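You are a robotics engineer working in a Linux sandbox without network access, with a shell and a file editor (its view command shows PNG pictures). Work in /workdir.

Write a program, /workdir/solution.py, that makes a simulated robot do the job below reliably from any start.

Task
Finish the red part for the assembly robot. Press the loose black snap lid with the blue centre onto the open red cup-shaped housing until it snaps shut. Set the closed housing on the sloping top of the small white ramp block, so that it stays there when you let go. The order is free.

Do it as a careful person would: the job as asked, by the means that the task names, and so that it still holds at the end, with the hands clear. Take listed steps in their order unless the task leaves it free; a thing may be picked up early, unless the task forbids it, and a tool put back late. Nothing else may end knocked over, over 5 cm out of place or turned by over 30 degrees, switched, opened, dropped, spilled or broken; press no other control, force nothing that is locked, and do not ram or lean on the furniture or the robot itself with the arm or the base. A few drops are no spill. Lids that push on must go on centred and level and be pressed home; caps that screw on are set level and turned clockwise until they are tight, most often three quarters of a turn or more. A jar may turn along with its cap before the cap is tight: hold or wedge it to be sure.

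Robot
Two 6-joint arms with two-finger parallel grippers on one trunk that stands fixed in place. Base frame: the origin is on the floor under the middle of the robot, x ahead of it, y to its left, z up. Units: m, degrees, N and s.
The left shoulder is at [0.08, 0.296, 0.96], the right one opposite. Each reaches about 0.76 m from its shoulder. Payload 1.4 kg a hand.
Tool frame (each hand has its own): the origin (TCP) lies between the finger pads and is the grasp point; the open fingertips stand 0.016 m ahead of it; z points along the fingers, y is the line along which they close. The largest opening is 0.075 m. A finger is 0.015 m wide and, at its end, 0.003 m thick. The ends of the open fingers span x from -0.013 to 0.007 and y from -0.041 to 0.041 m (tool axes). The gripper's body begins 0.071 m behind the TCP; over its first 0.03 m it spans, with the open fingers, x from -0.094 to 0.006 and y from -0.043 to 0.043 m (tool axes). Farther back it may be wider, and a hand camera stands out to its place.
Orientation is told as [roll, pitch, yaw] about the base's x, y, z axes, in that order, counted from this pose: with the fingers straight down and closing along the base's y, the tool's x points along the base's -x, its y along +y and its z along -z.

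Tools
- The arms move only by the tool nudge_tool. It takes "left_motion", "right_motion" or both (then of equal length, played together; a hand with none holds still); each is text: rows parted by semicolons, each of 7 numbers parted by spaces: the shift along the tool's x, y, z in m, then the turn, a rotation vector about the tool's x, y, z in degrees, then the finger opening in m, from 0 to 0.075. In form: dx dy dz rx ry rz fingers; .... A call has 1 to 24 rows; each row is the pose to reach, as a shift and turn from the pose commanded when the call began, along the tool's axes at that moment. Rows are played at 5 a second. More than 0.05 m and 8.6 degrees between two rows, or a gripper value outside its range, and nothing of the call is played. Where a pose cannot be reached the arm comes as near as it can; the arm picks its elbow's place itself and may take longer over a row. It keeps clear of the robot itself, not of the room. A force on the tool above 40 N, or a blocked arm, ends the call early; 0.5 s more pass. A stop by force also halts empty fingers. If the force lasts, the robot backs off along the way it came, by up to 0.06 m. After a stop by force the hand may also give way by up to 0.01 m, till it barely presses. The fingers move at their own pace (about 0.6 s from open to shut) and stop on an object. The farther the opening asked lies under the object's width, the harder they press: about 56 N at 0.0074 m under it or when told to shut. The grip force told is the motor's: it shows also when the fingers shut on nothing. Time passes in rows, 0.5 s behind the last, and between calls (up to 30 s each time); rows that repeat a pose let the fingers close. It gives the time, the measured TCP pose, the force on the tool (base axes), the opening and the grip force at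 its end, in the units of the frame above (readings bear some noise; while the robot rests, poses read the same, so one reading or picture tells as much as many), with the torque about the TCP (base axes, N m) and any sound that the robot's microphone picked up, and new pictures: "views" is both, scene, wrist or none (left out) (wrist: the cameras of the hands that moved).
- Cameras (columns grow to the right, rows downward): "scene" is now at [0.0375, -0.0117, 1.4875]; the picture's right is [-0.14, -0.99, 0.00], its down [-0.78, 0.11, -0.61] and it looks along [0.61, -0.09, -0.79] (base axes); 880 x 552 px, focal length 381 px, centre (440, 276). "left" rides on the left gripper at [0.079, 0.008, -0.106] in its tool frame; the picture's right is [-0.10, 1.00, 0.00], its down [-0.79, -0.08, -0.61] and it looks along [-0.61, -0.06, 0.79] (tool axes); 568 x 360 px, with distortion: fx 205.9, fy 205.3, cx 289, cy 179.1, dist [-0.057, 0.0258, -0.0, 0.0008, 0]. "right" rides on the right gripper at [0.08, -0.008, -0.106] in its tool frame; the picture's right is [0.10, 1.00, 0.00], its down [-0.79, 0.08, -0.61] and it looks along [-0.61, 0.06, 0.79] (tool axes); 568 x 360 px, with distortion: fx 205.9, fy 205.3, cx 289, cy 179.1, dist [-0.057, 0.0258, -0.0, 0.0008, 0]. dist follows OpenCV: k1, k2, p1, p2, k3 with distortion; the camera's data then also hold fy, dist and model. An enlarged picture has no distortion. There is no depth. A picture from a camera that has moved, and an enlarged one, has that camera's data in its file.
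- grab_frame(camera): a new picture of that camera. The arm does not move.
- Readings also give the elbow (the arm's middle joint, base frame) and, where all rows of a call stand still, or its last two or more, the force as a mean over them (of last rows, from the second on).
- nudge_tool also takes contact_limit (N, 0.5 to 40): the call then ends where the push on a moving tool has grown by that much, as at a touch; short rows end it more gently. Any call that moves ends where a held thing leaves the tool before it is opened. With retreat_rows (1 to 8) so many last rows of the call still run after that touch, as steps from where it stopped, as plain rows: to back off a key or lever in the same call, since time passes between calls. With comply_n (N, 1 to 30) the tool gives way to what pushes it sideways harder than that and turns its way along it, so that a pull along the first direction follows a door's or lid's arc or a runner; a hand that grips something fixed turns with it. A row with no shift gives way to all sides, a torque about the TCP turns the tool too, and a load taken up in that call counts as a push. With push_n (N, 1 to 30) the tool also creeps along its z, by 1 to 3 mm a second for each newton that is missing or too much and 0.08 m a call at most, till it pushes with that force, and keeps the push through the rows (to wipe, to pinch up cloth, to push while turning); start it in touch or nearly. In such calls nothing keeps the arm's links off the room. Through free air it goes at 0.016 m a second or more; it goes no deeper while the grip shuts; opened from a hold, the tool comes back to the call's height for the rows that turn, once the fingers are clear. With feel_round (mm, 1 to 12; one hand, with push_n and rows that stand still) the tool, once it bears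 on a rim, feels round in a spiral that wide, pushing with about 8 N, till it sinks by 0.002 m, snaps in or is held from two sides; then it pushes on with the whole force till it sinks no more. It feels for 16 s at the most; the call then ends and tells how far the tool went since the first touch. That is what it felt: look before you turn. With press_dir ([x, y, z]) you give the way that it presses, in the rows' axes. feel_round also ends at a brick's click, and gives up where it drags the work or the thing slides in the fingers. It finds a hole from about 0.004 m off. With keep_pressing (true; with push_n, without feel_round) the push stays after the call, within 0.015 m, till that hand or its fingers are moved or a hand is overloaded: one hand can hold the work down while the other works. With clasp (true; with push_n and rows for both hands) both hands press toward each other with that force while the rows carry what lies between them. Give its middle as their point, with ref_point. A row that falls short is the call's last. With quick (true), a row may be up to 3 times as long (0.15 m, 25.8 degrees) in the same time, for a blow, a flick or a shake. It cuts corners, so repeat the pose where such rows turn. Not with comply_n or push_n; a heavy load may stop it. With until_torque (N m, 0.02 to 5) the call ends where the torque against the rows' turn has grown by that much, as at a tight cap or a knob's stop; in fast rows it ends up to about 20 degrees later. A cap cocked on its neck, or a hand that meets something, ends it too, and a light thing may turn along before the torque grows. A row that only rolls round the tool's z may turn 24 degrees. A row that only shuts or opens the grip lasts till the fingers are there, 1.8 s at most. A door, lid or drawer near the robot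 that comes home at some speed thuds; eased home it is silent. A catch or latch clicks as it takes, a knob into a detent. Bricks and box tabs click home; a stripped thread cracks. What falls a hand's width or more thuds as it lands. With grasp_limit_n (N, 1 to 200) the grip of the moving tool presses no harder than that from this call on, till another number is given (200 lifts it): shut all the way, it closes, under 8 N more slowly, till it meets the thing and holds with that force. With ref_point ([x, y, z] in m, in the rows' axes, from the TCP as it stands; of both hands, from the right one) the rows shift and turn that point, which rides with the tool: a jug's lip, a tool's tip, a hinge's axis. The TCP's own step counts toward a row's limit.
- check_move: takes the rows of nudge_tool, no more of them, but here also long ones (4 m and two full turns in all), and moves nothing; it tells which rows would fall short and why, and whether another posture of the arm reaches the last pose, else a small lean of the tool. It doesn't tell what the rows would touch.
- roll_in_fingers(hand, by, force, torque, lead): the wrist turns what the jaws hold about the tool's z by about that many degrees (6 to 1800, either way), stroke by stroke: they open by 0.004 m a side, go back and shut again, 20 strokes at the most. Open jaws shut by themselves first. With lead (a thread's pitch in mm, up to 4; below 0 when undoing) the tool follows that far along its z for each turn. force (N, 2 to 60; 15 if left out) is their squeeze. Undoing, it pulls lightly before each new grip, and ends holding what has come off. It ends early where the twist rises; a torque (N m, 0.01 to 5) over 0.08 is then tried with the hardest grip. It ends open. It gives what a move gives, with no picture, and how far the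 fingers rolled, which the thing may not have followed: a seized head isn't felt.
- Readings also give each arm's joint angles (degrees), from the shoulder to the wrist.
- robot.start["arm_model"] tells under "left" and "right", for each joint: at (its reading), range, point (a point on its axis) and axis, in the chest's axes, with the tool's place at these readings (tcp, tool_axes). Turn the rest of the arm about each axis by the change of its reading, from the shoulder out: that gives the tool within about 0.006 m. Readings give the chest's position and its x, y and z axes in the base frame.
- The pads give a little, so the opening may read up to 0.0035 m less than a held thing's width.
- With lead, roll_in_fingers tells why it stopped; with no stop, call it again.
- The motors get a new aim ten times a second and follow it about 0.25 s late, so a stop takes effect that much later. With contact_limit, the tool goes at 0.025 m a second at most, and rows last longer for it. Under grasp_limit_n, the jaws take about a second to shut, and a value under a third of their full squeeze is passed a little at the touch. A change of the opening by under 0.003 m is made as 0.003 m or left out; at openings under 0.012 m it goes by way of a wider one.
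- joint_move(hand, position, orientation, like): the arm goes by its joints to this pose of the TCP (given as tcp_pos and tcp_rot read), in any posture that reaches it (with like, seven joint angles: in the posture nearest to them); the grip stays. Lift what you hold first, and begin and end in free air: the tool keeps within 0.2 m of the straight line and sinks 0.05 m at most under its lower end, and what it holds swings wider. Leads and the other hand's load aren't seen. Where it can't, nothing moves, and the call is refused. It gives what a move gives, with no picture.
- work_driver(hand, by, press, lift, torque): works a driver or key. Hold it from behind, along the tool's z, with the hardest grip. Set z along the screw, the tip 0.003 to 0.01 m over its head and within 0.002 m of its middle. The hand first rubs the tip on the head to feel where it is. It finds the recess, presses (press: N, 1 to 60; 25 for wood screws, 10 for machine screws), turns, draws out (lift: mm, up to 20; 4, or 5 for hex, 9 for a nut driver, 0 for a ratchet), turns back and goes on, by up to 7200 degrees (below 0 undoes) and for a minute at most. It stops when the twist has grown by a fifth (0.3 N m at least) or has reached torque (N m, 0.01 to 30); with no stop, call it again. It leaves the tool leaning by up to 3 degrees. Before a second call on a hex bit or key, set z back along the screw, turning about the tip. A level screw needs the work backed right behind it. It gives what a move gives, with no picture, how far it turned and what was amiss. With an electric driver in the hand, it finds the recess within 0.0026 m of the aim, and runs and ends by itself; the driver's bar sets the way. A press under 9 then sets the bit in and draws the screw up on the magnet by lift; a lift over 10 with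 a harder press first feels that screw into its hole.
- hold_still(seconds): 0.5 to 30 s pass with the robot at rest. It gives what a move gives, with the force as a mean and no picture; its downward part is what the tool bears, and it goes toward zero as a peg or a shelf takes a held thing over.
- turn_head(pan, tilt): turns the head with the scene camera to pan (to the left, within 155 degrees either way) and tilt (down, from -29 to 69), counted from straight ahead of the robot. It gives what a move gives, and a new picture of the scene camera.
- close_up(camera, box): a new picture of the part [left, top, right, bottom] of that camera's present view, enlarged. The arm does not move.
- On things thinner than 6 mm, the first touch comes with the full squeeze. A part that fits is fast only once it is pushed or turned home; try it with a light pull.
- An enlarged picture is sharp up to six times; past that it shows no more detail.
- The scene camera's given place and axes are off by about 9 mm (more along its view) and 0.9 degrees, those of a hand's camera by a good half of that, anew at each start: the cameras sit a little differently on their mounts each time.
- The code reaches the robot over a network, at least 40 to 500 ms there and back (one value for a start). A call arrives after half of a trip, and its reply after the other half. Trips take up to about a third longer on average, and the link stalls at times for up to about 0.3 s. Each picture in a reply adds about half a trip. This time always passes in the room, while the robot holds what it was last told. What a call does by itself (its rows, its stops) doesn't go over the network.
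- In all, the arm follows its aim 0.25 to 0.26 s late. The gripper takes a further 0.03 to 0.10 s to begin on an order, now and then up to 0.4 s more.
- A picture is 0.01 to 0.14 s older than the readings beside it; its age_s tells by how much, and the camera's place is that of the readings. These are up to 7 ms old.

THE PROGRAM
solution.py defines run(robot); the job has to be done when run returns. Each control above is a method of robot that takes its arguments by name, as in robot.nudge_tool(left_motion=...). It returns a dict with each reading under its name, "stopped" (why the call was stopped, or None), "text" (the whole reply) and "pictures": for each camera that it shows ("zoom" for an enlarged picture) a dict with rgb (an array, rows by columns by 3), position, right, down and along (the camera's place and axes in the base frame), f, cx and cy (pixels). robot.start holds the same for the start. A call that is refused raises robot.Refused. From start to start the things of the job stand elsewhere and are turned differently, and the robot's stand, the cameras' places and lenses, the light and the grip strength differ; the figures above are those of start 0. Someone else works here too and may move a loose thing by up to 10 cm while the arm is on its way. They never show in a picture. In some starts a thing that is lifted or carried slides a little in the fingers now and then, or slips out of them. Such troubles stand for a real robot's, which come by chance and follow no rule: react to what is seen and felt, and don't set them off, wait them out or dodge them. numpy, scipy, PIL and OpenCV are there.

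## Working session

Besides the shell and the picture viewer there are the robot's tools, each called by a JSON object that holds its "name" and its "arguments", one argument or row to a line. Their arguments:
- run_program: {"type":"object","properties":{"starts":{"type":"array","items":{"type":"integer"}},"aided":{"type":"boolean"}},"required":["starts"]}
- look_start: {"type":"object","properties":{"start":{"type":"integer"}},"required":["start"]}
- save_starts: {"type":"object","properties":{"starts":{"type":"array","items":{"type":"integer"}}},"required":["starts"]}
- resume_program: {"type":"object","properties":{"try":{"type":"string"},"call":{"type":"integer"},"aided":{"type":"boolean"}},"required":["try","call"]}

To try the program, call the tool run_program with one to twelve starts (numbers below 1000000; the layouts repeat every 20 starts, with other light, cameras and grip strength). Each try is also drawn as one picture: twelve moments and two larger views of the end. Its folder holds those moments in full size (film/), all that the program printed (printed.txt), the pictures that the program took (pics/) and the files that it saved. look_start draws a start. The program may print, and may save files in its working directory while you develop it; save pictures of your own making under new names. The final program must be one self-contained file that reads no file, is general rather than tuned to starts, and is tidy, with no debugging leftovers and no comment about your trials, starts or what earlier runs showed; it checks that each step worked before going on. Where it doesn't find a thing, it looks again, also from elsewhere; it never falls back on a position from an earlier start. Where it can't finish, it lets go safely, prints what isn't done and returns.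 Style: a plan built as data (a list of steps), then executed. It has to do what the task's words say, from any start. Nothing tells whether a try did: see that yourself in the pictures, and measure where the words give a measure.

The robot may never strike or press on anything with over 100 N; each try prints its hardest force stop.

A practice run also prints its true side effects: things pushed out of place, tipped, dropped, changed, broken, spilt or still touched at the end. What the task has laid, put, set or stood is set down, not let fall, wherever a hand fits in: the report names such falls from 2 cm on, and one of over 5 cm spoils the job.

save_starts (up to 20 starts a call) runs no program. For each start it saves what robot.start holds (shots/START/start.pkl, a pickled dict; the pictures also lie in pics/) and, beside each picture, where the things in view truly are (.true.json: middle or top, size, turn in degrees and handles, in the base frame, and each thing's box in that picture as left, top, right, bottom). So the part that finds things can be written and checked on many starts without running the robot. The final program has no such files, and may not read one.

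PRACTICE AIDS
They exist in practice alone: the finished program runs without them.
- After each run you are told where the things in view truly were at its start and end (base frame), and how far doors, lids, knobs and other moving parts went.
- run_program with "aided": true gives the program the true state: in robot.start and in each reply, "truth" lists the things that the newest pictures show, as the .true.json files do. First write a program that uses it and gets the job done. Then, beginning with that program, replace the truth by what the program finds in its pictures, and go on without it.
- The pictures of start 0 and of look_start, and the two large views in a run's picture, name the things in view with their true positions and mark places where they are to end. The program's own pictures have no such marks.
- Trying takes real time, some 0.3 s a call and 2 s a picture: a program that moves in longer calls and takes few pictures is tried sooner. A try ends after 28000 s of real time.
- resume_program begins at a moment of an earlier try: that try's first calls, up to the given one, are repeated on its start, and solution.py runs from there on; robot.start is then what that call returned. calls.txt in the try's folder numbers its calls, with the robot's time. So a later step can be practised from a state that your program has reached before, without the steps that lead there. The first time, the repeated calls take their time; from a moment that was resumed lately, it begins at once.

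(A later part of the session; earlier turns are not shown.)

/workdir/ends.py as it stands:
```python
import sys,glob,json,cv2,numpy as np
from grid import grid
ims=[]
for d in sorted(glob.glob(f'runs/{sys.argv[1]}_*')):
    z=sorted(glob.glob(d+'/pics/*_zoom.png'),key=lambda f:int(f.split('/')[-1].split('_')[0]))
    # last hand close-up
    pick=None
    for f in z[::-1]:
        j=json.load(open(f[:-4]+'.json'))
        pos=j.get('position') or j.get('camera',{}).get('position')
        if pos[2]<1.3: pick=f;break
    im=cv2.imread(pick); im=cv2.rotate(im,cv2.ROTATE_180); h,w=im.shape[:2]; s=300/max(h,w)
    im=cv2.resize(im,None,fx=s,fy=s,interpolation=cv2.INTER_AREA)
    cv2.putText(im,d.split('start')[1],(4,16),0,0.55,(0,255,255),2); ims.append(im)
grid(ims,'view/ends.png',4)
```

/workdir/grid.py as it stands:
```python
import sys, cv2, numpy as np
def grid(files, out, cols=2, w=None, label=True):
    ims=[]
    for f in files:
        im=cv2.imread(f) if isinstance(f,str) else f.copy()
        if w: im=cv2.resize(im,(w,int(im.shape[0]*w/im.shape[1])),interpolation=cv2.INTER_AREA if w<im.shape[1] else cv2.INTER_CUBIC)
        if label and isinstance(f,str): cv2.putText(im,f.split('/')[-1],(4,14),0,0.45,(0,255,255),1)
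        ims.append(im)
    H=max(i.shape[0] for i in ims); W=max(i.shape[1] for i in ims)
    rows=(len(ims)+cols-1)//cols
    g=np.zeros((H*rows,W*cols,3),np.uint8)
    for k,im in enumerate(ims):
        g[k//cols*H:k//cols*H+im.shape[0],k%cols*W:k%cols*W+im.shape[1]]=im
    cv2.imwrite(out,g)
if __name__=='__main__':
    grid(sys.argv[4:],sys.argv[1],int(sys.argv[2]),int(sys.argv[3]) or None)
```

View /workdir/view/ends.png

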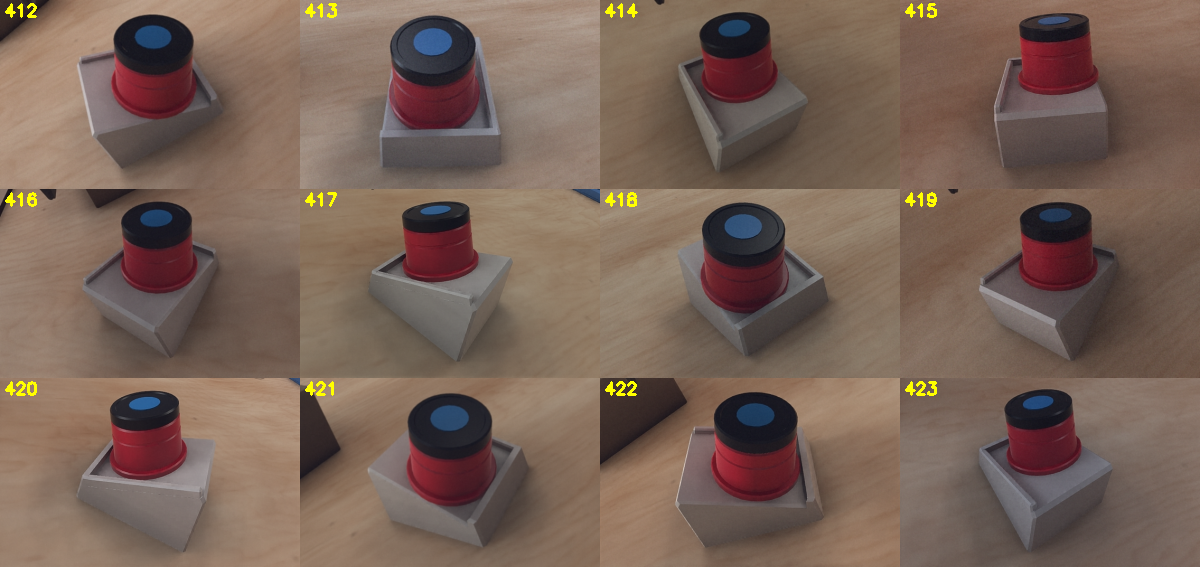

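{"name": "run_program", "arguments": {
  "starts": [424,425,426,427,428,429,430,431,432,433,434,435]
}}

```text
start 424: the program ran to its end; ended at 165 s after 106 calls; force stops 0; side effects: none; picture: runs/059_start424/film.png
truly, at the start (base frame, m): flanged housing middle [0.476, -0.007, 0.932], turned -179.0 degrees; steep ramp block middle [0.489, 0.139, 0.938], turned -36.0 degrees; card box middle [0.645, 0.338, 0.95], turned 21.0 degrees; bench scale tare button middle [0.594, -0.624, 0.939], slid to -0.0 (shut 0.0, open 0.002); snap lid middle [0.5, -0.174, 0.925], turned 0.0 degrees
truly, at the end (base frame, m): flanged housing middle [0.495, 0.129, 0.951], turned -162.0 degrees; steep ramp block middle [0.49, 0.139, 0.938], turned -36.0 degrees; bench scale tare button middle [0.594, -0.624, 0.939], slid to -0.0 (shut 0.0, open 0.002); snap lid middle [0.499, 0.126, 0.964], turned 36.0 degrees; card box middle [0.645, 0.338, 0.95], turned 21.0 degrees; blue kit tray middle [0.665, -0.369, 0.926], turned 0.0 degrees; workpiece middle [0.665, -0.344, 0.936], turned 120.0 degrees; workpiece middle [0.499, 0.81, 0.933], turned 50.0 degrees
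truly, parts that move: bench scale tare button slides from 0 (shut) to 2 (open) mm: -0 at the start, -0 to -0 on the way, -0 at the end; feed belt key slides from 0 (shut) to 3 (open) mm: -0 at the start, -0 to -0 on the way, -0 at the end; place key slides from 0 (shut) to 3 (open) mm: -0 at the start, -0 to -0 on the way, -0 at the end
Done: the lid is snapped shut and the closed housing stands on the ramp.

start 425: the program ran to its end; ended at 170 s after 139 calls; force stops 0; side effects: none; picture: runs/059_start425/film.png
truly, at the start (base frame, m): flanged housing middle [0.423, 0.08, 0.932], turned 84.0 degrees; steep ramp block middle [0.49, 0.076, 0.938], turned -93.0 degrees; bench scale tare button middle [0.594, -0.518, 0.939], slid to -0.0 (shut 0.0, open 0.002); card box middle [0.645, 0.438, 0.95], turned 21.0 degrees; snap lid middle [0.5, -0.068, 0.925], turned 0.0 degrees
truly, at the end (base frame, m): flanged housing middle [0.487, 0.066, 0.951], turned 90.0 degrees; steep ramp block middle [0.49, 0.076, 0.938], turned -93.0 degrees; bench scale tare button middle [0.594, -0.518, 0.939], slid to -0.0 (shut 0.0, open 0.002); card box middle [0.645, 0.438, 0.95], turned 21.0 degrees
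truly, parts that move: bench scale tare button slides from 0 (shut) to 2 (open) mm: -0 at the start, -0 to -0 on the way, -0 at the end; feed belt key slides from 0 (shut) to 3 (open) mm: -0 at the start, -0 to -0 on the way, -0 at the end; place key slides from 0 (shut) to 3 (open) mm: -0 at the start, -0 to -0 on the way, -0 at the end
Done: the lid is snapped shut and the closed housing stands on the ramp.

start 426: the program ran to its end; ended at 220 s after 207 calls; force stops 0; side effects: none; picture: runs/059_start426/film.png
truly, at the start (base frame, m): flanged housing middle [0.487, 0.049, 0.932], turned 87.0 degrees; steep ramp block middle [0.47, 0.128, 0.938], turned -97.0 degrees; snap lid middle [0.55, -0.082, 0.925], turned 0.0 degrees; card box middle [0.695, 0.288, 0.95], turned 21.0 degrees; blue kit tray middle [0.715, -0.277, 0.926], turned 0.0 degrees; workpiece middle [0.715, -0.252, 0.936], turned 120.0 degrees
truly, at the end (base frame, m): flanged housing middle [0.465, 0.118, 0.951], turned 99.0 degrees; steep ramp block middle [0.47, 0.127, 0.938], turned -97.0 degrees; bench scale tare button middle [0.644, -0.532, 0.939], slid to -0.0 (shut 0.0, open 0.002); snap lid middle [0.464, 0.113, 0.964], turned 29.0 degrees; workpiece middle [0.549, 0.76, 0.933], turned 50.0 degrees
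truly, parts that move: bench scale tare button slides from 0 (shut) to 2 (open) mm: -0 at the start, -0 to -0 on the way, -0 at the end
A step failed: the housing seems to have been moved.
Done: the lid is snapped shut and the closed housing stands on the ramp.

start 427: the program ran to its end; ended at 161 s after 132 calls; force stops 0; side effects: none; picture: runs/059_start427/film.png
truly, at the start (base frame, m): flanged housing middle [0.483, -0.061, 0.932], turned 68.0 degrees; steep ramp block middle [0.518, 0.089, 0.938], turned 138.0 degrees; card box middle [0.645, 0.238, 0.95], turned 21.0 degrees; bench scale tare button middle [0.594, -0.61, 0.939], slid to -0.0 (shut 0.0, open 0.002); snap lid middle [0.5, -0.16, 0.925], turned 0.0 degrees; fixture board middle [0.669, 0.474, 0.923], turned 0.0 degrees
truly, at the end (base frame, m): flanged housing middle [0.513, 0.098, 0.951], turned 86.0 degrees; steep ramp block middle [0.518, 0.089, 0.938], turned 138.0 degrees; workpiece middle [0.499, 0.71, 0.933], turned 50.0 degrees; workpiece middle [0.473, 0.746, 0.933], turned 0.0 degrees; bench scale tare button middle [0.594, -0.61, 0.939], slid to -0.0 (shut 0.0, open 0.002); small plastic case middle [0.407, 0.568, 0.662], turned 0.0 degrees; fixture board middle [0.669, 0.474, 0.923], turned 0.0 degrees; blue kit tray middle [0.665, -0.355, 0.926], turned 0.0 degrees; workpiece middle [0.665, -0.33, 0.936], turned 120.0 degrees; bench scale middle [0.68, -0.555, 0.929], turned -90.0 degrees
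truly, parts that move: bench scale tare button slides from 0 (shut) to 2 (open) mm: -0 at the start, -0 to -0 on the way, -0 at the end
Done: the lid is snapped shut and the closed housing stands on the ramp.

start 428: the program ran to its end; ended at 398 s after 342 calls; force stops 0; side effects: none; picture: runs/059_start428/film.png
truly, at the start (base frame, m): flanged housing middle [0.531, -0.01, 0.932], turned -26.0 degrees; steep ramp block middle [0.452, 0.053, 0.938], turned -6.0 degrees; card box middle [0.645, 0.338, 0.95], turned 21.0 degrees; snap lid middle [0.5, -0.183, 0.925], turned 0.0 degrees; bench scale tare button middle [0.594, -0.633, 0.939], slid to -0.0 (shut 0.0, open 0.002); blue kit tray middle [0.665, -0.378, 0.926], turned 0.0 degrees
truly, at the end (base frame, m): flanged housing middle [0.461, 0.045, 0.951], turned -9.0 degrees; steep ramp block middle [0.453, 0.053, 0.938], turned -5.0 degrees; bench scale tare button middle [0.594, -0.633, 0.939], slid to -0.0 (shut 0.0, open 0.002); card box middle [0.645, 0.338, 0.95], turned 21.0 degrees; blue kit tray middle [0.665, -0.378, 0.926], turned 0.0 degrees; workpiece middle [0.499, 0.81, 0.933], turned 50.0 degrees; workpiece middle [0.665, -0.353, 0.936], turned 120.0 degrees; fixture board middle [0.669, 0.574, 0.923], turned 0.0 degrees; small plastic case middle [0.407, 0.668, 0.662], turned 0.0 degrees
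truly, parts that move: bench scale tare button slides from 0 (shut) to 2 (open) mm: -0 at the start, -0 to -0 on the way, -0 at the end; feed belt key slides from 0 (shut) to 3 (open) mm: -0 at the start, -0 to -0 on the way, -0 at the end; place key slides from 0 (shut) to 3 (open) mm: -0 at the start, -0 to -0 on the way, -0 at the end
Done: the lid is snapped shut and the closed housing stands on the ramp.

start 429: the program ran to its end; ended at 169 s after 132 calls; force stops 0; side effects: none; picture: runs/059_start429/film.png
truly, at the start (base frame, m): flanged housing middle [0.497, -0.052, 0.932], turned 106.0 degrees; steep ramp block middle [0.485, 0.156, 0.938], turned 56.0 degrees; card box middle [0.645, 0.338, 0.95], turned 21.0 degrees; bench scale tare button middle [0.594, -0.575, 0.939], slid to -0.0 (shut 0.0, open 0.002); snap lid middle [0.5, -0.125, 0.925], turned 0.0 degrees
truly, at the end (base frame, m): flanged housing middle [0.493, 0.162, 0.951], turned 125.0 degrees; steep ramp block middle [0.485, 0.156, 0.938], turned 56.0 degrees; bench scale tare button middle [0.594, -0.575, 0.939], slid to -0.0 (shut 0.0, open 0.002); snap lid middle [0.496, 0.167, 0.964], turned 24.0 degrees; card box middle [0.645, 0.338, 0.95], turned 21.0 degrees; workpiece middle [0.499, 0.81, 0.933], turned 50.0 degrees; bench scale middle [0.68, -0.52, 0.929], turned -90.0 degrees; fixture board middle [0.669, 0.574, 0.923], turned 0.0 degrees
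truly, parts that move: bench scale tare button slides from 0 (shut) to 2 (open) mm: -0 at the start, -0 to -0 on the way, -0 at the end; feed belt key slides from 0 (shut) to 3 (open) mm: -0 at the start, -0 to -0 on the way, -0 at the end
Done: the lid is snapped shut and the closed housing stands on the ramp.

start 430: the program ran to its end; ended at 217 s after 188 calls; force stops 0; side effects: none; picture: runs/059_start430/film.png
truly, at the start (base frame, m): flanged housing middle [0.49, -0.06, 0.932], turned -90.0 degrees; steep ramp block middle [0.497, 0.088, 0.938], turned -134.0 degrees; card box middle [0.645, 0.338, 0.95], turned 21.0 degrees; snap lid middle [0.5, -0.171, 0.925], turned 0.0 degrees; bench scale tare button middle [0.594, -0.621, 0.939], slid to -0.0 (shut 0.0, open 0.002)
truly, at the end (base frame, m): flanged housing middle [0.421, 0.075, 0.951], turned -81.0 degrees; steep ramp block middle [0.43, 0.08, 0.938], turned -128.0 degrees; bench scale tare button middle [0.594, -0.621, 0.939], slid to -0.0 (shut 0.0, open 0.002); card box middle [0.645, 0.338, 0.95], turned 21.0 degrees; snap lid middle [0.417, 0.071, 0.964], turned 21.0 degrees; blue kit tray middle [0.665, -0.366, 0.926], turned 0.0 degrees; workpiece middle [0.665, -0.341, 0.936], turned 120.0 degrees; workpiece middle [0.499, 0.81, 0.933], turned 50.0 degrees; fixture board middle [0.669, 0.574, 0.923], turned 0.0 degrees; bench scale middle [0.68, -0.566, 0.929], turned -90.0 degrees
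truly, parts that move: bench scale tare button slides from 0 (shut) to 2 (open) mm: -0 at the start, -0 to -0 on the way, -0 at the end; feed belt key slides from 0 (shut) to 3 (open) mm: -0 at the start, -0 to -0 on the way, -0 at the end; place key slides from 0 (shut) to 3 (open) mm: -0 at the start, -0 to -0 on the way, -0 at the end
A step failed: the ramp is not where it was.
Done: the lid is snapped shut and the closed housing stands on the ramp.

start 431: the program ran to its end; ended at 166 s after 150 calls; force stops 0; side effects: none; picture: runs/059_start431/film.png
truly, at the start (base frame, m): flanged housing middle [0.476, 0.08, 0.932], turned 39.0 degrees; steep ramp block middle [0.515, 0.195, 0.938], turned 92.0 degrees; card box middle [0.645, 0.238, 0.95], turned 21.0 degrees; bench scale tare button middle [0.594, -0.579, 0.939], slid to -0.0 (shut 0.0, open 0.002); fixture board middle [0.669, 0.474, 0.923], turned 0.0 degrees; snap lid middle [0.5, -0.129, 0.925], turned 0.0 degrees
truly, at the end (base frame, m): flanged housing middle [0.517, 0.205, 0.951], turned 44.0 degrees; steep ramp block middle [0.515, 0.195, 0.938], turned 92.0 degrees; workpiece middle [0.499, 0.71, 0.933], turned 50.0 degrees; workpiece middle [0.473, 0.746, 0.933], turned 0.0 degrees; bench scale tare button middle [0.594, -0.579, 0.939], slid to -0.0 (shut 0.0, open 0.002); snap lid middle [0.516, 0.21, 0.964], turned 45.0 degrees; small plastic case middle [0.407, 0.568, 0.662], turned 0.0 degrees; fixture board middle [0.669, 0.474, 0.923], turned 0.0 degrees; blue kit tray middle [0.665, -0.324, 0.926], turned 0.0 degrees; bench scale middle [0.68, -0.524, 0.929], turned -90.0 degrees
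truly, parts that move: bench scale tare button slides from 0 (shut) to 2 (open) mm: -0 at the start, -0 to -0 on the way, -0 at the end
Done: the lid is snapped shut and the closed housing stands on the ramp.

start 432: the program ran to its end; ended at 214 s after 180 calls; force stops 0; side effects: none; picture: runs/059_start432/film.png
truly, at the start (base frame, m): flanged housing middle [0.539, 0.066, 0.932], turned -66.0 degrees; steep ramp block middle [0.429, 0.203, 0.938], turned -93.0 degrees; card box middle [0.645, 0.288, 0.95], turned 21.0 degrees; fixture board middle [0.669, 0.524, 0.923], turned 0.0 degrees
truly, at the end (base frame, m): flanged housing middle [0.426, 0.194, 0.951], turned -61.0 degrees; steep ramp block middle [0.429, 0.203, 0.938], turned -93.0 degrees; snap lid middle [0.425, 0.188, 0.964], turned 47.0 degrees; bench scale tare button middle [0.594, -0.553, 0.939], slid to -0.0 (shut 0.0, open 0.002); workpiece middle [0.499, 0.76, 0.933], turned 50.0 degrees; workpiece middle [0.473, 0.796, 0.933], turned 0.0 degrees; small plastic case middle [0.407, 0.618, 0.662], turned 0.0 degrees; fixture board middle [0.669, 0.524, 0.923], turned 0.0 degrees; bench scale middle [0.68, -0.498, 0.929], turned -90.0 degrees; card box middle [0.645, 0.288, 0.95], turned 21.0 degrees
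truly, parts that move: bench scale tare button slides from 0 (shut) to 2 (open) mm: -0 at the start, -0 to -0 on the way, -0 at the end
A step failed: the housing is not where it was.
Done: the lid is snapped shut and the closed housing stands on the ramp.

start 433: the program ran to its end; ended at 243 s after 135 calls; force stops 0; side effects: none; picture: runs/059_start433/film.png
truly, at the start (base frame, m): flanged housing middle [0.48, 0.004, 0.932], turned -56.0 degrees; steep ramp block middle [0.513, 0.176, 0.938], turned 158.0 degrees; card box middle [0.645, 0.338, 0.95], turned 21.0 degrees; snap lid middle [0.5, -0.173, 0.925], turned 0.0 degrees; bench scale tare button middle [0.594, -0.623, 0.939], slid to -0.0 (shut 0.0, open 0.002)
truly, at the end (base frame, m): flanged housing middle [0.505, 0.183, 0.951], turned -36.0 degrees; steep ramp block middle [0.513, 0.176, 0.938], turned 157.0 degrees; snap lid middle [0.5, 0.185, 0.964], turned 44.0 degrees; bench scale tare button middle [0.594, -0.623, 0.939], slid to -0.0 (shut 0.0, open 0.002); card box middle [0.645, 0.338, 0.95], turned 21.0 degrees; blue kit tray middle [0.665, -0.368, 0.926], turned 0.0 degrees; workpiece middle [0.665, -0.343, 0.936], turned 120.0 degrees; workpiece middle [0.499, 0.81, 0.933], turned 50.0 degrees; fixture board middle [0.669, 0.574, 0.923], turned 0.0 degrees
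truly, parts that move: bench scale tare button slides from 0 (shut) to 2 (open) mm: -0 at the start, -0 to -0 on the way, -0 at the end; feed belt key slides from 0 (shut) to 3 (open) mm: -0 at the start, -0 to -0 on the way, -0 at the end; place key slides from 0 (shut) to 3 (open) mm: -0 at the start, -0 to -0 on the way, -0 at the end
Done: the lid is snapped shut and the closed housing stands on the ramp.

start 434: the program ran to its end; ended at 165 s after 110 calls; force stops 0; side effects: none; picture: runs/059_start434/film.png
truly, at the start (base frame, m): flanged housing middle [0.534, 0.161, 0.932], turned -86.0 degrees; steep ramp block middle [0.438, 0.165, 0.938], turned 2.0 degrees; card box middle [0.645, 0.388, 0.95], turned 21.0 degrees; snap lid middle [0.5, 0.013, 0.925], turned 0.0 degrees; bench scale tare button middle [0.594, -0.437, 0.939], slid to -0.0 (shut 0.0, open 0.002)
truly, at the end (base frame, m): flanged housing middle [0.448, 0.159, 0.951], turned -88.0 degrees; steep ramp block middle [0.438, 0.165, 0.938], turned 2.0 degrees; snap lid middle [0.453, 0.159, 0.964], turned 16.0 degrees; bench scale tare button middle [0.594, -0.437, 0.939], slid to -0.0 (shut 0.0, open 0.002); card box middle [0.645, 0.388, 0.95], turned 21.0 degrees
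truly, parts that move: bench scale tare button slides from 0 (shut) to 2 (open) mm: -0 at the start, -0 to -0 on the way, -0 at the end
Done: the lid is snapped shut and the closed housing stands on the ramp.

start 435: the program ran to its end; ended at 433 s after 325 calls; force stops 0; side effects: none; picture: runs/059_start435/film.png
truly, at the start (base frame, m): flanged housing middle [0.508, 0.031, 0.932], turned -104.0 degrees; steep ramp block middle [0.559, 0.201, 0.938], turned -14.0 degrees; bench scale tare button middle [0.594, -0.531, 0.939], slid to -0.0 (shut 0.0, open 0.002); card box middle [0.645, 0.438, 0.95], turned 21.0 degrees; snap lid middle [0.5, -0.081, 0.925], turned 0.0 degrees
truly, at the end (base frame, m): flanged housing middle [0.568, 0.194, 0.951], turned -86.0 degrees; steep ramp block middle [0.56, 0.201, 0.938], turned -14.0 degrees; bench scale tare button middle [0.594, -0.531, 0.939], slid to -0.0 (shut 0.0, open 0.002); card box middle [0.645, 0.438, 0.95], turned 21.0 degrees; snap lid middle [0.573, 0.193, 0.964], turned 51.0 degrees; gauge probe middle [0.655, -0.625, 1.092], slid to -0.0 (shut 0.0, open 0.05); bench scale middle [0.68, -0.476, 0.929], turned -90.0 degrees
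truly, parts that move: bench scale tare button slides from 0 (shut) to 2 (open) mm: -0 at the start, -0 to -0 on the way, -0 at the end; feed belt key slides from 0 (shut) to 3 (open) mm: -0 at the start, -0 to -0 on the way, -0 at the end; gauge probe slides from 0 (shut) to 50 (open) mm: -0 at the start, -0 to -0 on the way, -0 at the end; place key slides from 0 (shut) to 3 (open) mm: -0 at the start, -0 to -0 on the way, -0 at the end; index key slides from 0 (shut) to 3 (open) mm: -0 at the start, -0 to -0 on the way, -0 at the end
Done: the lid is snapped shut and the closed housing stands on the ramp.
```

```bash
cd /workdir; grep -n -E "STEP|TROUBLE|PLAN|ARRIVE|REVIEW|ONRAMP|FLAT" runs/049_start404/log.txt | head -60; sed -n 92,104p runs/049_start404/calls.txt | cut -c1-200
```

```text
7:PLAN [('r', 'lid', 'housing'), ('l', 'closed housing', 'ramp')]
8:STEP pick right lid housing
22:ARRIVE lid [ 6. -4. -4.]
42:STEP press_home right lid housing
52:ARRIVE housing [ 3. -0.  1.]
130:STEP review right lid housing
140:REVIEW [-9.  4.] [-9.  4.]
141:STEP pick left closed housing ramp
155:ARRIVE closed housing [ 9. -1. -3.]
169:STEP set_on_ramp left closed housing ramp
178:TROUBLE the ramp is not where it was
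208:PLAN [('l', 'closed housing', 'ramp')]
209:STEP pick left closed housing ramp
216:ARRIVE closed housing [14. -1. -5.]
227:STEP set_on_ramp left closed housing ramp
237:ARRIVE ramp [-5. -6.  1.]
265:FLAT [-0.4 -1.8  0.4] 1.7 1.1 0.82
266:ONRAMP [0.4 2.5 0.7]
267:STEP review left closed housing ramp
275:REVIEW [-8.  5.] [-10.   1.]
92 130.7 s grab_frame
93 132.9 s nudge_tool
94 133.0 s close_up
95 134.5 s nudge_tool
96 134.7 s close_up
97 136.2 s nudge_tool
98 136.3 s close_up
99 138.7 s nudge_tool
100 138.9 s close_up
101 139.2 s close_up
102 140.8 s nudge_tool
103 140.9 s close_up
104 142.1 s nudge_tool
```

```bash
cd /workdir && python3 ends.py 059
```

```text
(no output)
```

View /workdir/view/ends.png

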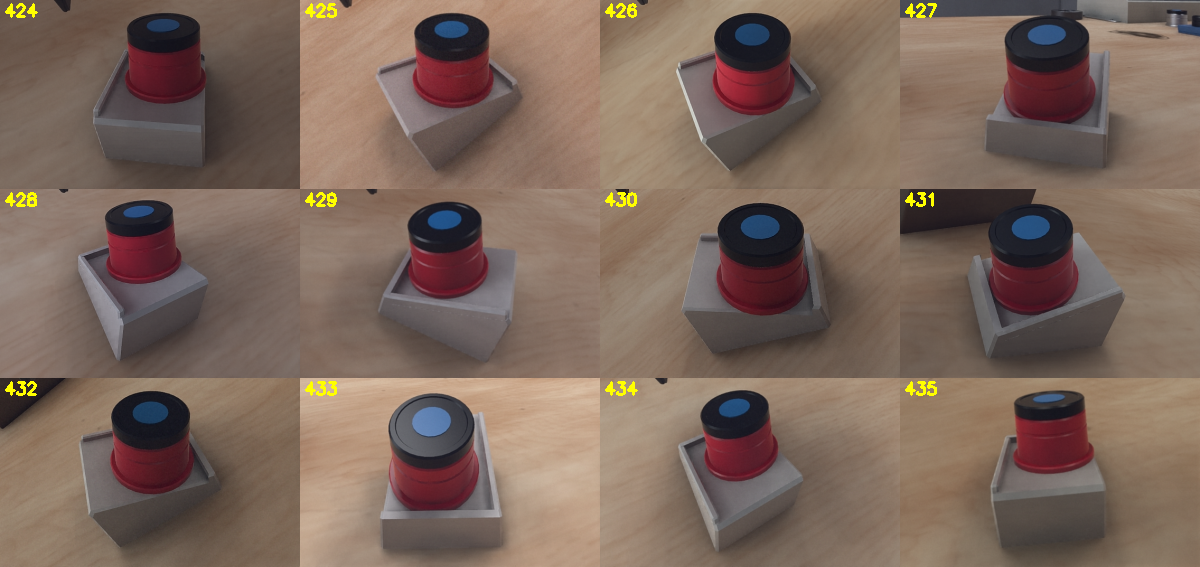

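{"name": "run_program", "arguments": {
  "starts": [7316,18237,42958,90179,133400,271821,314162,456783,577204,662605,808086,999987]
}}

```text
start 7316: the program ran to its end; ended at 137 s after 119 calls; force stops 0; side effects: none; picture: runs/060_start7316/film.png
truly, at the start (base frame, m): flanged housing middle [0.498, 0.092, 0.932], turned -173.0 degrees; steep ramp block middle [0.492, 0.36, 0.938], turned -34.0 degrees; snap lid middle [0.5, 0.025, 0.925], turned 0.0 degrees; card box middle [0.645, 0.388, 0.95], turned 21.0 degrees; bench scale tare button middle [0.594, -0.425, 0.939], slid to -0.0 (shut 0.0, open 0.002)
truly, at the end (base frame, m): flanged housing middle [0.499, 0.352, 0.951], turned -139.0 degrees; steep ramp block middle [0.492, 0.36, 0.938], turned -34.0 degrees; snap lid middle [0.503, 0.349, 0.964], turned 51.0 degrees; bench scale tare button middle [0.594, -0.425, 0.939], slid to -0.0 (shut 0.0, open 0.002); card box middle [0.645, 0.388, 0.95], turned 21.0 degrees
truly, parts that move: bench scale tare button slides from 0 (shut) to 2 (open) mm: -0 at the start, -0 to -0 on the way, -0 at the end
Done: the lid is snapped shut and the closed housing stands on the ramp.

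start 18237: the program ran to its end; ended at 228 s after 179 calls; force stops 0; side effects: none; picture: runs/060_start18237/film.png
truly, at the start (base frame, m): flanged housing middle [0.502, -0.059, 0.932], turned 82.0 degrees; steep ramp block middle [0.52, 0.049, 0.938], turned 23.0 degrees; card box middle [0.645, 0.238, 0.95], turned 21.0 degrees; bench scale tare button middle [0.594, -0.585, 0.939], slid to -0.0 (shut 0.0, open 0.002); fixture board middle [0.669, 0.474, 0.923], turned 0.0 degrees; snap lid middle [0.5, -0.135, 0.925], turned 0.0 degrees
truly, at the end (base frame, m): flanged housing middle [0.533, 0.044, 0.951], turned 89.0 degrees; steep ramp block middle [0.52, 0.049, 0.938], turned 23.0 degrees; workpiece middle [0.499, 0.71, 0.933], turned 50.0 degrees; workpiece middle [0.473, 0.746, 0.933], turned 0.0 degrees; bench scale tare button middle [0.594, -0.585, 0.939], slid to -0.0 (shut 0.0, open 0.002); small plastic case middle [0.407, 0.568, 0.662], turned 0.0 degrees; fixture board middle [0.669, 0.474, 0.923], turned 0.0 degrees; blue kit tray middle [0.665, -0.33, 0.926], turned 0.0 degrees; bench scale middle [0.68, -0.53, 0.929], turned -90.0 degrees; workpiece middle [0.665, -0.305, 0.936], turned 120.0 degrees
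truly, parts that move: bench scale tare button slides from 0 (shut) to 2 (open) mm: -0 at the start, -0 to -0 on the way, -0 at the end
Done: the lid is snapped shut and the closed housing stands on the ramp.

start 42958: the program ran to its end; ended at 192 s after 142 calls; force stops 0; side effects: none; picture: runs/060_start42958/film.png
truly, at the start (base frame, m): flanged housing middle [0.56, 0.097, 0.932], turned -35.0 degrees; steep ramp block middle [0.432, 0.126, 0.938], turned -175.0 degrees; card box middle [0.645, 0.338, 0.95], turned 21.0 degrees; bench scale tare button middle [0.594, -0.515, 0.939], slid to -0.0 (shut 0.0, open 0.002); snap lid middle [0.5, -0.065, 0.925], turned 0.0 degrees
truly, at the end (base frame, m): flanged housing middle [0.422, 0.129, 0.951], turned -37.0 degrees; steep ramp block middle [0.432, 0.126, 0.938], turned -175.0 degrees; snap lid middle [0.417, 0.128, 0.964], turned 34.0 degrees; card box middle [0.645, 0.338, 0.95], turned 21.0 degrees; bench scale middle [0.68, -0.46, 0.929], turned -90.0 degrees; fixture board middle [0.669, 0.574, 0.923], turned 0.0 degrees
truly, parts that move: bench scale tare button slides from 0 (shut) to 2 (open) mm: -0 at the start, -0 to -0 on the way, -0 at the end
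Done: the lid is snapped shut and the closed housing stands on the ramp.

start 90179: the program ran to its end; ended at 467 s after 402 calls; force stops 0; side effects: none; picture: runs/060_start90179/film.png
truly, at the start (base frame, m): flanged housing middle [0.456, -0.086, 0.932], turned -138.0 degrees; steep ramp block middle [0.495, 0.101, 0.938], turned -64.0 degrees; card box middle [0.645, 0.338, 0.95], turned 21.0 degrees; snap lid middle [0.5, -0.187, 0.925], turned 0.0 degrees; bench scale tare button middle [0.594, -0.637, 0.939], slid to -0.0 (shut 0.0, open 0.002)
truly, at the end (base frame, m): flanged housing middle [0.498, 0.091, 0.951], turned -118.0 degrees; steep ramp block middle [0.495, 0.1, 0.938], turned -64.0 degrees; bench scale tare button middle [0.594, -0.637, 0.939], slid to -0.0 (shut 0.0, open 0.002); card box middle [0.645, 0.338, 0.95], turned 21.0 degrees; workpiece middle [0.499, 0.81, 0.933], turned 50.0 degrees; fixture board middle [0.669, 0.574, 0.923], turned 0.0 degrees; blue kit tray middle [0.665, -0.382, 0.926], turned 0.0 degrees; small plastic case middle [0.407, 0.668, 0.662], turned 0.0 degrees
truly, parts that move: bench scale tare button slides from 0 (shut) to 2 (open) mm: -0 at the start, -0 to -0 on the way, -0 at the end; feed belt key slides from 0 (shut) to 3 (open) mm: -0 at the start, -0 to -0 on the way, -0 at the end; place key slides from 0 (shut) to 3 (open) mm: -0 at the start, -0 to -0 on the way, -0 at the end
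A step failed: the housing is hard to reach.
Done: the lid is snapped shut and the closed housing stands on the ramp.

start 133400: the program ran to its end; ended at 232 s after 218 calls; force stops 0; side effects: none; picture: runs/060_start133400/film.png
truly, at the start (base frame, m): flanged housing middle [0.514, -0.045, 0.932], turned 53.0 degrees; steep ramp block middle [0.576, 0.085, 0.938], turned 52.0 degrees; snap lid middle [0.55, -0.111, 0.925], turned 0.0 degrees; card box middle [0.695, 0.288, 0.95], turned 21.0 degrees; workpiece middle [0.715, -0.281, 0.936], turned 120.0 degrees; blue kit tray middle [0.715, -0.306, 0.926], turned 0.0 degrees
truly, at the end (base frame, m): flanged housing middle [0.585, 0.09, 0.951], turned 80.0 degrees; steep ramp block middle [0.576, 0.085, 0.938], turned 52.0 degrees; bench scale tare button middle [0.644, -0.561, 0.939], slid to -0.0 (shut 0.0, open 0.002); workpiece middle [0.549, 0.76, 0.933], turned 50.0 degrees; workpiece middle [0.523, 0.796, 0.933], turned 0.0 degrees; small plastic case middle [0.457, 0.618, 0.662], turned 0.0 degrees
truly, parts that move: bench scale tare button slides from 0 (shut) to 2 (open) mm: -0 at the start, -0 to -0 on the way, -0 at the end
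A step failed: the housing is not where it was.
Done: the lid is snapped shut and the closed housing stands on the ramp.

start 271821: the program ran to its end; ended at 308 s after 204 calls; force stops 0; side effects: none; picture: runs/060_start271821/film.png
truly, at the start (base frame, m): flanged housing middle [0.479, 0.077, 0.932], turned 113.0 degrees; steep ramp block middle [0.48, 0.168, 0.938], turned -149.0 degrees; card box middle [0.645, 0.288, 0.95], turned 21.0 degrees; bench scale tare button middle [0.594, -0.537, 0.939], slid to -0.0 (shut 0.0, open 0.002); fixture board middle [0.669, 0.524, 0.923], turned 0.0 degrees; snap lid middle [0.5, -0.087, 0.925], turned 0.0 degrees
truly, at the end (base frame, m): flanged housing middle [0.467, 0.17, 0.951], turned 131.0 degrees; steep ramp block middle [0.48, 0.168, 0.938], turned -149.0 degrees; snap lid middle [0.463, 0.167, 0.964], turned 21.0 degrees; bench scale tare button middle [0.594, -0.537, 0.939], slid to -0.0 (shut 0.0, open 0.002); workpiece middle [0.499, 0.76, 0.933], turned 50.0 degrees; workpiece middle [0.473, 0.796, 0.933], turned 0.0 degrees; small plastic case middle [0.407, 0.618, 0.662], turned 0.0 degrees; card box middle [0.645, 0.288, 0.95], turned 21.0 degrees; fixture board middle [0.669, 0.524, 0.923], turned 0.0 degrees
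truly, parts that move: bench scale tare button slides from 0 (shut) to 2 (open) mm: -0 at the start, -0 to -0 on the way, -0 at the end
A step failed: the fingers do not settle round the lid.
A step failed: the fingers do not settle round the lid.
Done: the lid is snapped shut and the closed housing stands on the ramp.

start 314162: the program ran to its end; ended at 257 s after 176 calls; force stops 0; side effects: none; picture: runs/060_start314162/film.png
truly, at the start (base frame, m): flanged housing middle [0.555, 0.004, 0.932], turned -167.0 degrees; steep ramp block middle [0.478, 0.235, 0.938], turned -104.0 degrees; card box middle [0.645, 0.338, 0.95], turned 21.0 degrees; snap lid middle [0.5, -0.064, 0.925], turned 0.0 degrees
truly, at the end (base frame, m): flanged housing middle [0.473, 0.226, 0.951], turned -149.0 degrees; steep ramp block middle [0.479, 0.234, 0.938], turned -104.0 degrees; snap lid middle [0.472, 0.22, 0.964], turned 50.0 degrees; bench scale tare button middle [0.594, -0.514, 0.939], slid to -0.0 (shut 0.0, open 0.002); card box middle [0.645, 0.338, 0.95], turned 21.0 degrees; workpiece middle [0.499, 0.81, 0.933], turned 50.0 degrees; bench scale middle [0.68, -0.459, 0.929], turned -90.0 degrees; fixture board middle [0.669, 0.574, 0.923], turned 0.0 degrees
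truly, parts that move: bench scale tare button slides from 0 (shut) to 2 (open) mm: -0 at the start, -0 to -0 on the way, -0 at the end; feed belt key slides from 0 (shut) to 3 (open) mm: -0 at the start, -0 to -0 on the way, -0 at the end
A step failed: the housing is not where it was.
Done: the lid is snapped shut and the closed housing stands on the ramp.

start 456783: the program ran to its end; ended at 97 s after 93 calls; force stops 0; side effects: none; picture: runs/060_start456783/film.png
truly, at the start (base frame, m): flanged housing middle [0.463, -0.079, 0.932], turned 124.0 degrees; steep ramp block middle [0.491, 0.164, 0.938], turned 13.0 degrees; card box middle [0.645, 0.338, 0.95], turned 21.0 degrees; bench scale tare button middle [0.594, -0.603, 0.939], slid to -0.0 (shut 0.0, open 0.002); snap lid middle [0.5, -0.153, 0.925], turned 0.0 degrees
truly, at the end (base frame, m): flanged housing middle [0.503, 0.16, 0.951], turned 141.0 degrees; steep ramp block middle [0.492, 0.164, 0.938], turned 13.0 degrees; bench scale tare button middle [0.594, -0.603, 0.939], slid to -0.0 (shut 0.0, open 0.002); snap lid middle [0.508, 0.161, 0.964], turned 35.0 degrees; card box middle [0.645, 0.338, 0.95], turned 21.0 degrees; workpiece middle [0.499, 0.81, 0.933], turned 50.0 degrees; fixture board middle [0.669, 0.574, 0.923], turned 0.0 degrees
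truly, parts that move: bench scale tare button slides from 0 (shut) to 2 (open) mm: -0 at the start, -0 to -0 on the way, -0 at the end; feed belt key slides from 0 (shut) to 3 (open) mm: -0 at the start, -0 to -0 on the way, -0 at the end; place key slides from 0 (shut) to 3 (open) mm: -0 at the start, -0 to -0 on the way, -0 at the end
Done: the lid is snapped shut and the closed housing stands on the ramp.

start 577204: the program ran to its end; ended at 124 s after 99 calls; force stops 0; side effects: none; picture: runs/060_start577204/film.png
truly, at the start (base frame, m): flanged housing middle [0.476, -0.007, 0.932], turned -179.0 degrees; steep ramp block middle [0.489, 0.139, 0.938], turned -36.0 degrees; card box middle [0.645, 0.338, 0.95], turned 21.0 degrees; snap lid middle [0.5, -0.174, 0.925], turned 0.0 degrees
truly, at the end (base frame, m): flanged housing middle [0.494, 0.13, 0.951], turned -157.0 degrees; steep ramp block middle [0.489, 0.139, 0.938], turned -36.0 degrees; bench scale tare button middle [0.594, -0.624, 0.939], slid to -0.0 (shut 0.0, open 0.002); snap lid middle [0.499, 0.127, 0.964], turned 36.0 degrees; card box middle [0.645, 0.338, 0.95], turned 21.0 degrees; blue kit tray middle [0.665, -0.369, 0.926], turned 0.0 degrees; workpiece middle [0.665, -0.344, 0.936], turned 120.0 degrees; workpiece middle [0.499, 0.81, 0.933], turned 50.0 degrees
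truly, parts that move: bench scale tare button slides from 0 (shut) to 2 (open) mm: -0 at the start, -0 to -0 on the way, -0 at the end; feed belt key slides from 0 (shut) to 3 (open) mm: -0 at the start, -0 to -0 on the way, -0 at the end; place key slides from 0 (shut) to 3 (open) mm: -0 at the start, -0 to -0 on the way, -0 at the end
Done: the lid is snapped shut and the closed housing stands on the ramp.

start 662605: the program ran to its end; ended at 211 s after 195 calls; force stops 0; side effects: none; picture: runs/060_start662605/film.png
truly, at the start (base frame, m): flanged housing middle [0.423, 0.08, 0.932], turned 84.0 degrees; steep ramp block middle [0.49, 0.076, 0.938], turned -93.0 degrees; bench scale tare button middle [0.594, -0.518, 0.939], slid to -0.0 (shut 0.0, open 0.002); card box middle [0.645, 0.438, 0.95], turned 21.0 degrees; snap lid middle [0.5, -0.068, 0.925], turned 0.0 degrees
truly, at the end (base frame, m): flanged housing middle [0.484, 0.067, 0.951], turned 91.0 degrees; steep ramp block middle [0.49, 0.076, 0.938], turned -93.0 degrees; bench scale tare button middle [0.594, -0.518, 0.939], slid to -0.0 (shut 0.0, open 0.002); card box middle [0.645, 0.438, 0.95], turned 21.0 degrees; gauge probe middle [0.655, -0.625, 1.092], slid to -0.0 (shut 0.0, open 0.05); bench scale middle [0.68, -0.463, 0.929], turned -90.0 degrees
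truly, parts that move: bench scale tare button slides from 0 (shut) to 2 (open) mm: -0 at the start, -0 to -0 on the way, -0 at the end; feed belt key slides from 0 (shut) to 3 (open) mm: -0 at the start, -0 to -0 on the way, -0 at the end; place key slides from 0 (shut) to 3 (open) mm: -0 at the start, -0 to -0 on the way, -0 at the end; gauge probe slides from 0 (shut) to 50 (open) mm: -0 at the start, -0 to -0 on the way, -0 at the end
A step failed: the fingers do not settle round the lid.
Done: the lid is snapped shut and the closed housing stands on the ramp.

start 808086: the program ran to its end; ended at 372 s after 301 calls; force stops 0; side effects: none; picture: runs/060_start808086/film.png
truly, at the start (base frame, m): flanged housing middle [0.487, 0.049, 0.932], turned 87.0 degrees; steep ramp block middle [0.47, 0.128, 0.938], turned -97.0 degrees; snap lid middle [0.55, -0.082, 0.925], turned 0.0 degrees; card box middle [0.695, 0.288, 0.95], turned 21.0 degrees; workpiece middle [0.715, -0.252, 0.936], turned 120.0 degrees; blue kit tray middle [0.715, -0.277, 0.926], turned 0.0 degrees
truly, at the end (base frame, m): flanged housing middle [0.464, 0.119, 0.951], turned 108.0 degrees; steep ramp block middle [0.47, 0.128, 0.938], turned -97.0 degrees; bench scale tare button middle [0.644, -0.532, 0.939], slid to -0.0 (shut 0.0, open 0.002); snap lid middle [0.463, 0.113, 0.964], turned 34.0 degrees; workpiece middle [0.549, 0.76, 0.933], turned 50.0 degrees
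truly, parts that move: bench scale tare button slides from 0 (shut) to 2 (open) mm: -0 at the start, -0 to -0 on the way, -0 at the end
Done: the lid is snapped shut and the closed housing stands on the ramp.

start 999987: the program ran to its end; ended at 170 s after 152 calls; force stops 0; side effects: none; picture: runs/060_start999987/film.png
truly, at the start (base frame, m): flanged housing middle [0.483, -0.061, 0.932], turned 68.0 degrees; steep ramp block middle [0.518, 0.089, 0.938], turned 138.0 degrees; card box middle [0.645, 0.238, 0.95], turned 21.0 degrees; bench scale tare button middle [0.594, -0.61, 0.939], slid to -0.0 (shut 0.0, open 0.002); snap lid middle [0.5, -0.16, 0.925], turned 0.0 degrees; fixture board middle [0.669, 0.474, 0.923], turned 0.0 degrees
truly, at the end (base frame, m): flanged housing middle [0.514, 0.099, 0.951], turned 81.0 degrees; steep ramp block middle [0.518, 0.089, 0.938], turned 137.0 degrees; workpiece middle [0.499, 0.71, 0.933], turned 50.0 degrees; workpiece middle [0.473, 0.746, 0.933], turned 0.0 degrees; bench scale tare button middle [0.594, -0.61, 0.939], slid to -0.0 (shut 0.0, open 0.002); small plastic case middle [0.407, 0.568, 0.662], turned 0.0 degrees; fixture board middle [0.669, 0.474, 0.923], turned 0.0 degrees; blue kit tray middle [0.665, -0.355, 0.926], turned 0.0 degrees; workpiece middle [0.665, -0.33, 0.936], turned 120.0 degrees
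truly, parts that move: bench scale tare button slides from 0 (shut) to 2 (open) mm: -0 at the start, -0 to -0 on the way, -0 at the end; feed belt key slides from 0 (shut) to 3 (open) mm: -0 at the start, -0 to -0 on the way, -0 at the end
Done: the lid is snapped shut and the closed housing stands on the ramp.
```

```bash
cd /workdir && python3 ends.py 060; ls runs/060_start271821 runs/060_start271821/pics | head -30; sed -n 1,100p runs/060_start271821/calls.txt | awk '{printf "%s:%s:%s ", $1,$2,substr($4,1,5)} END {print ""}'; cat strip.py
```

```text
runs/060_start271821:
calls.txt
film
film.png
pics
printed.txt
solution.py

runs/060_start271821/pics:
000_left.json
000_left.png
000_right.json
000_right.png
000_scene.json
000_scene.png
002_scene.json
002_scene.png
003_zoom.json
003_zoom.png
004_zoom.json
004_zoom.png
005_zoom.json
005_zoom.png
006_zoom.json
006_zoom.png
007_scene.json
007_scene.png
010_zoom.json
010_zoom.png
013_zoom.json
1:1.9:nudge 2:3.2:turn_ 3:3.5:close 4:4.6:close 5:5.8:close 6:6.1:close 7:6.4:grab_ 8:9.7:nudge 9:10.6:nudge 10:10.8:close 11:12.3:nudge 12:12.5:close 13:13.9:nudge 14:14.1:close 15:17.8:nudge 16:18.0:close 17:18.5:close 18:21.2:nudge 19:21.4:close 20:27.0:nudge 21:32.5:nudge 22:38.0:nudge 23:38.9:nudge 24:39.1:close 25:42.2:nudge 26:42.4:close 27:46.5:nudge 28:46.7:close 29:48.0:nudge 30:48.1:close 31:49.4:nudge 32:49.6:close 33:51.2:nudge 34:51.4:close 35:53.0:nudge 36:53.2:close 37:56.4:nudge 38:56.6:close 39:58.2:nudge 40:58.4:close 41:60.2:nudge 42:60.4:close 43:61.8:nudge 44:62.0:close 45:63.9:nudge 46:64.2:close 47:66.3:nudge 48:66.5:close 49:70.3:nudge 50:70.5:close 51:73.3:nudge 52:73.5:close 53:75.0:nudge 54:80.5:nudge 55:86.0:nudge 56:91.5:nudge 57:97.0:nudge 58:98.8:nudge 59:104.3:nudge 60:107.4:nudge 61:108.3:nudge 62:109.5:turn_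 63:109.8:close 64:110.9:close 65:112.1:close 66:112.5:close 67:112.8:grab_ 68:119.1:nudge 69:121.4:nudge 70:121.6:close 71:122.2:close 72:124.3:nudge 73:124.5:close 74:130.2:nudge 75:135.7:nudge 76:141.2:nudge 77:146.7:nudge 78:147.7:nudge 79:147.8:close 80:152.2:nudge 81:152.4:close 82:154.0:nudge 83:154.1:close 84:157.4:nudge 85:157.6:close 86:159.7:nudge 87:159.9:close 88:161.3:nudge 89:161.5:close 90:162.9:nudge 91:163.1:close 92:164.4:nudge 93:164.6:close 94:166.2:nudge 95:166.4:close 96:169.0:nudge 97:169.2:close 98:171.7:nudge 99:171.9:close 100:173.9:nudge 
import sys,glob,cv2
from grid import grid
d,a,b=sys.argv[1],int(sys.argv[2]),int(sys.argv[3]); ims=[]
for f in sorted(glob.glob(d+'/pics/*_zoom.png'),key=lambda f:int(f.split('/')[-1].split('_')[0])):
    n=int(f.split('/')[-1].split('_')[0])
    if a<=n<=b:
        im=cv2.rotate(cv2.imread(f),cv2.ROTATE_180); s=240/max(im.shape[:2]); im=cv2.resize(im,None,fx=s,fy=s,interpolation=cv2.INTER_AREA)
        cv2.putText(im,str(n),(4,16),0,0.5,(0,255,255),2); ims.append(im)
grid(ims,'view/a.png',6)
```

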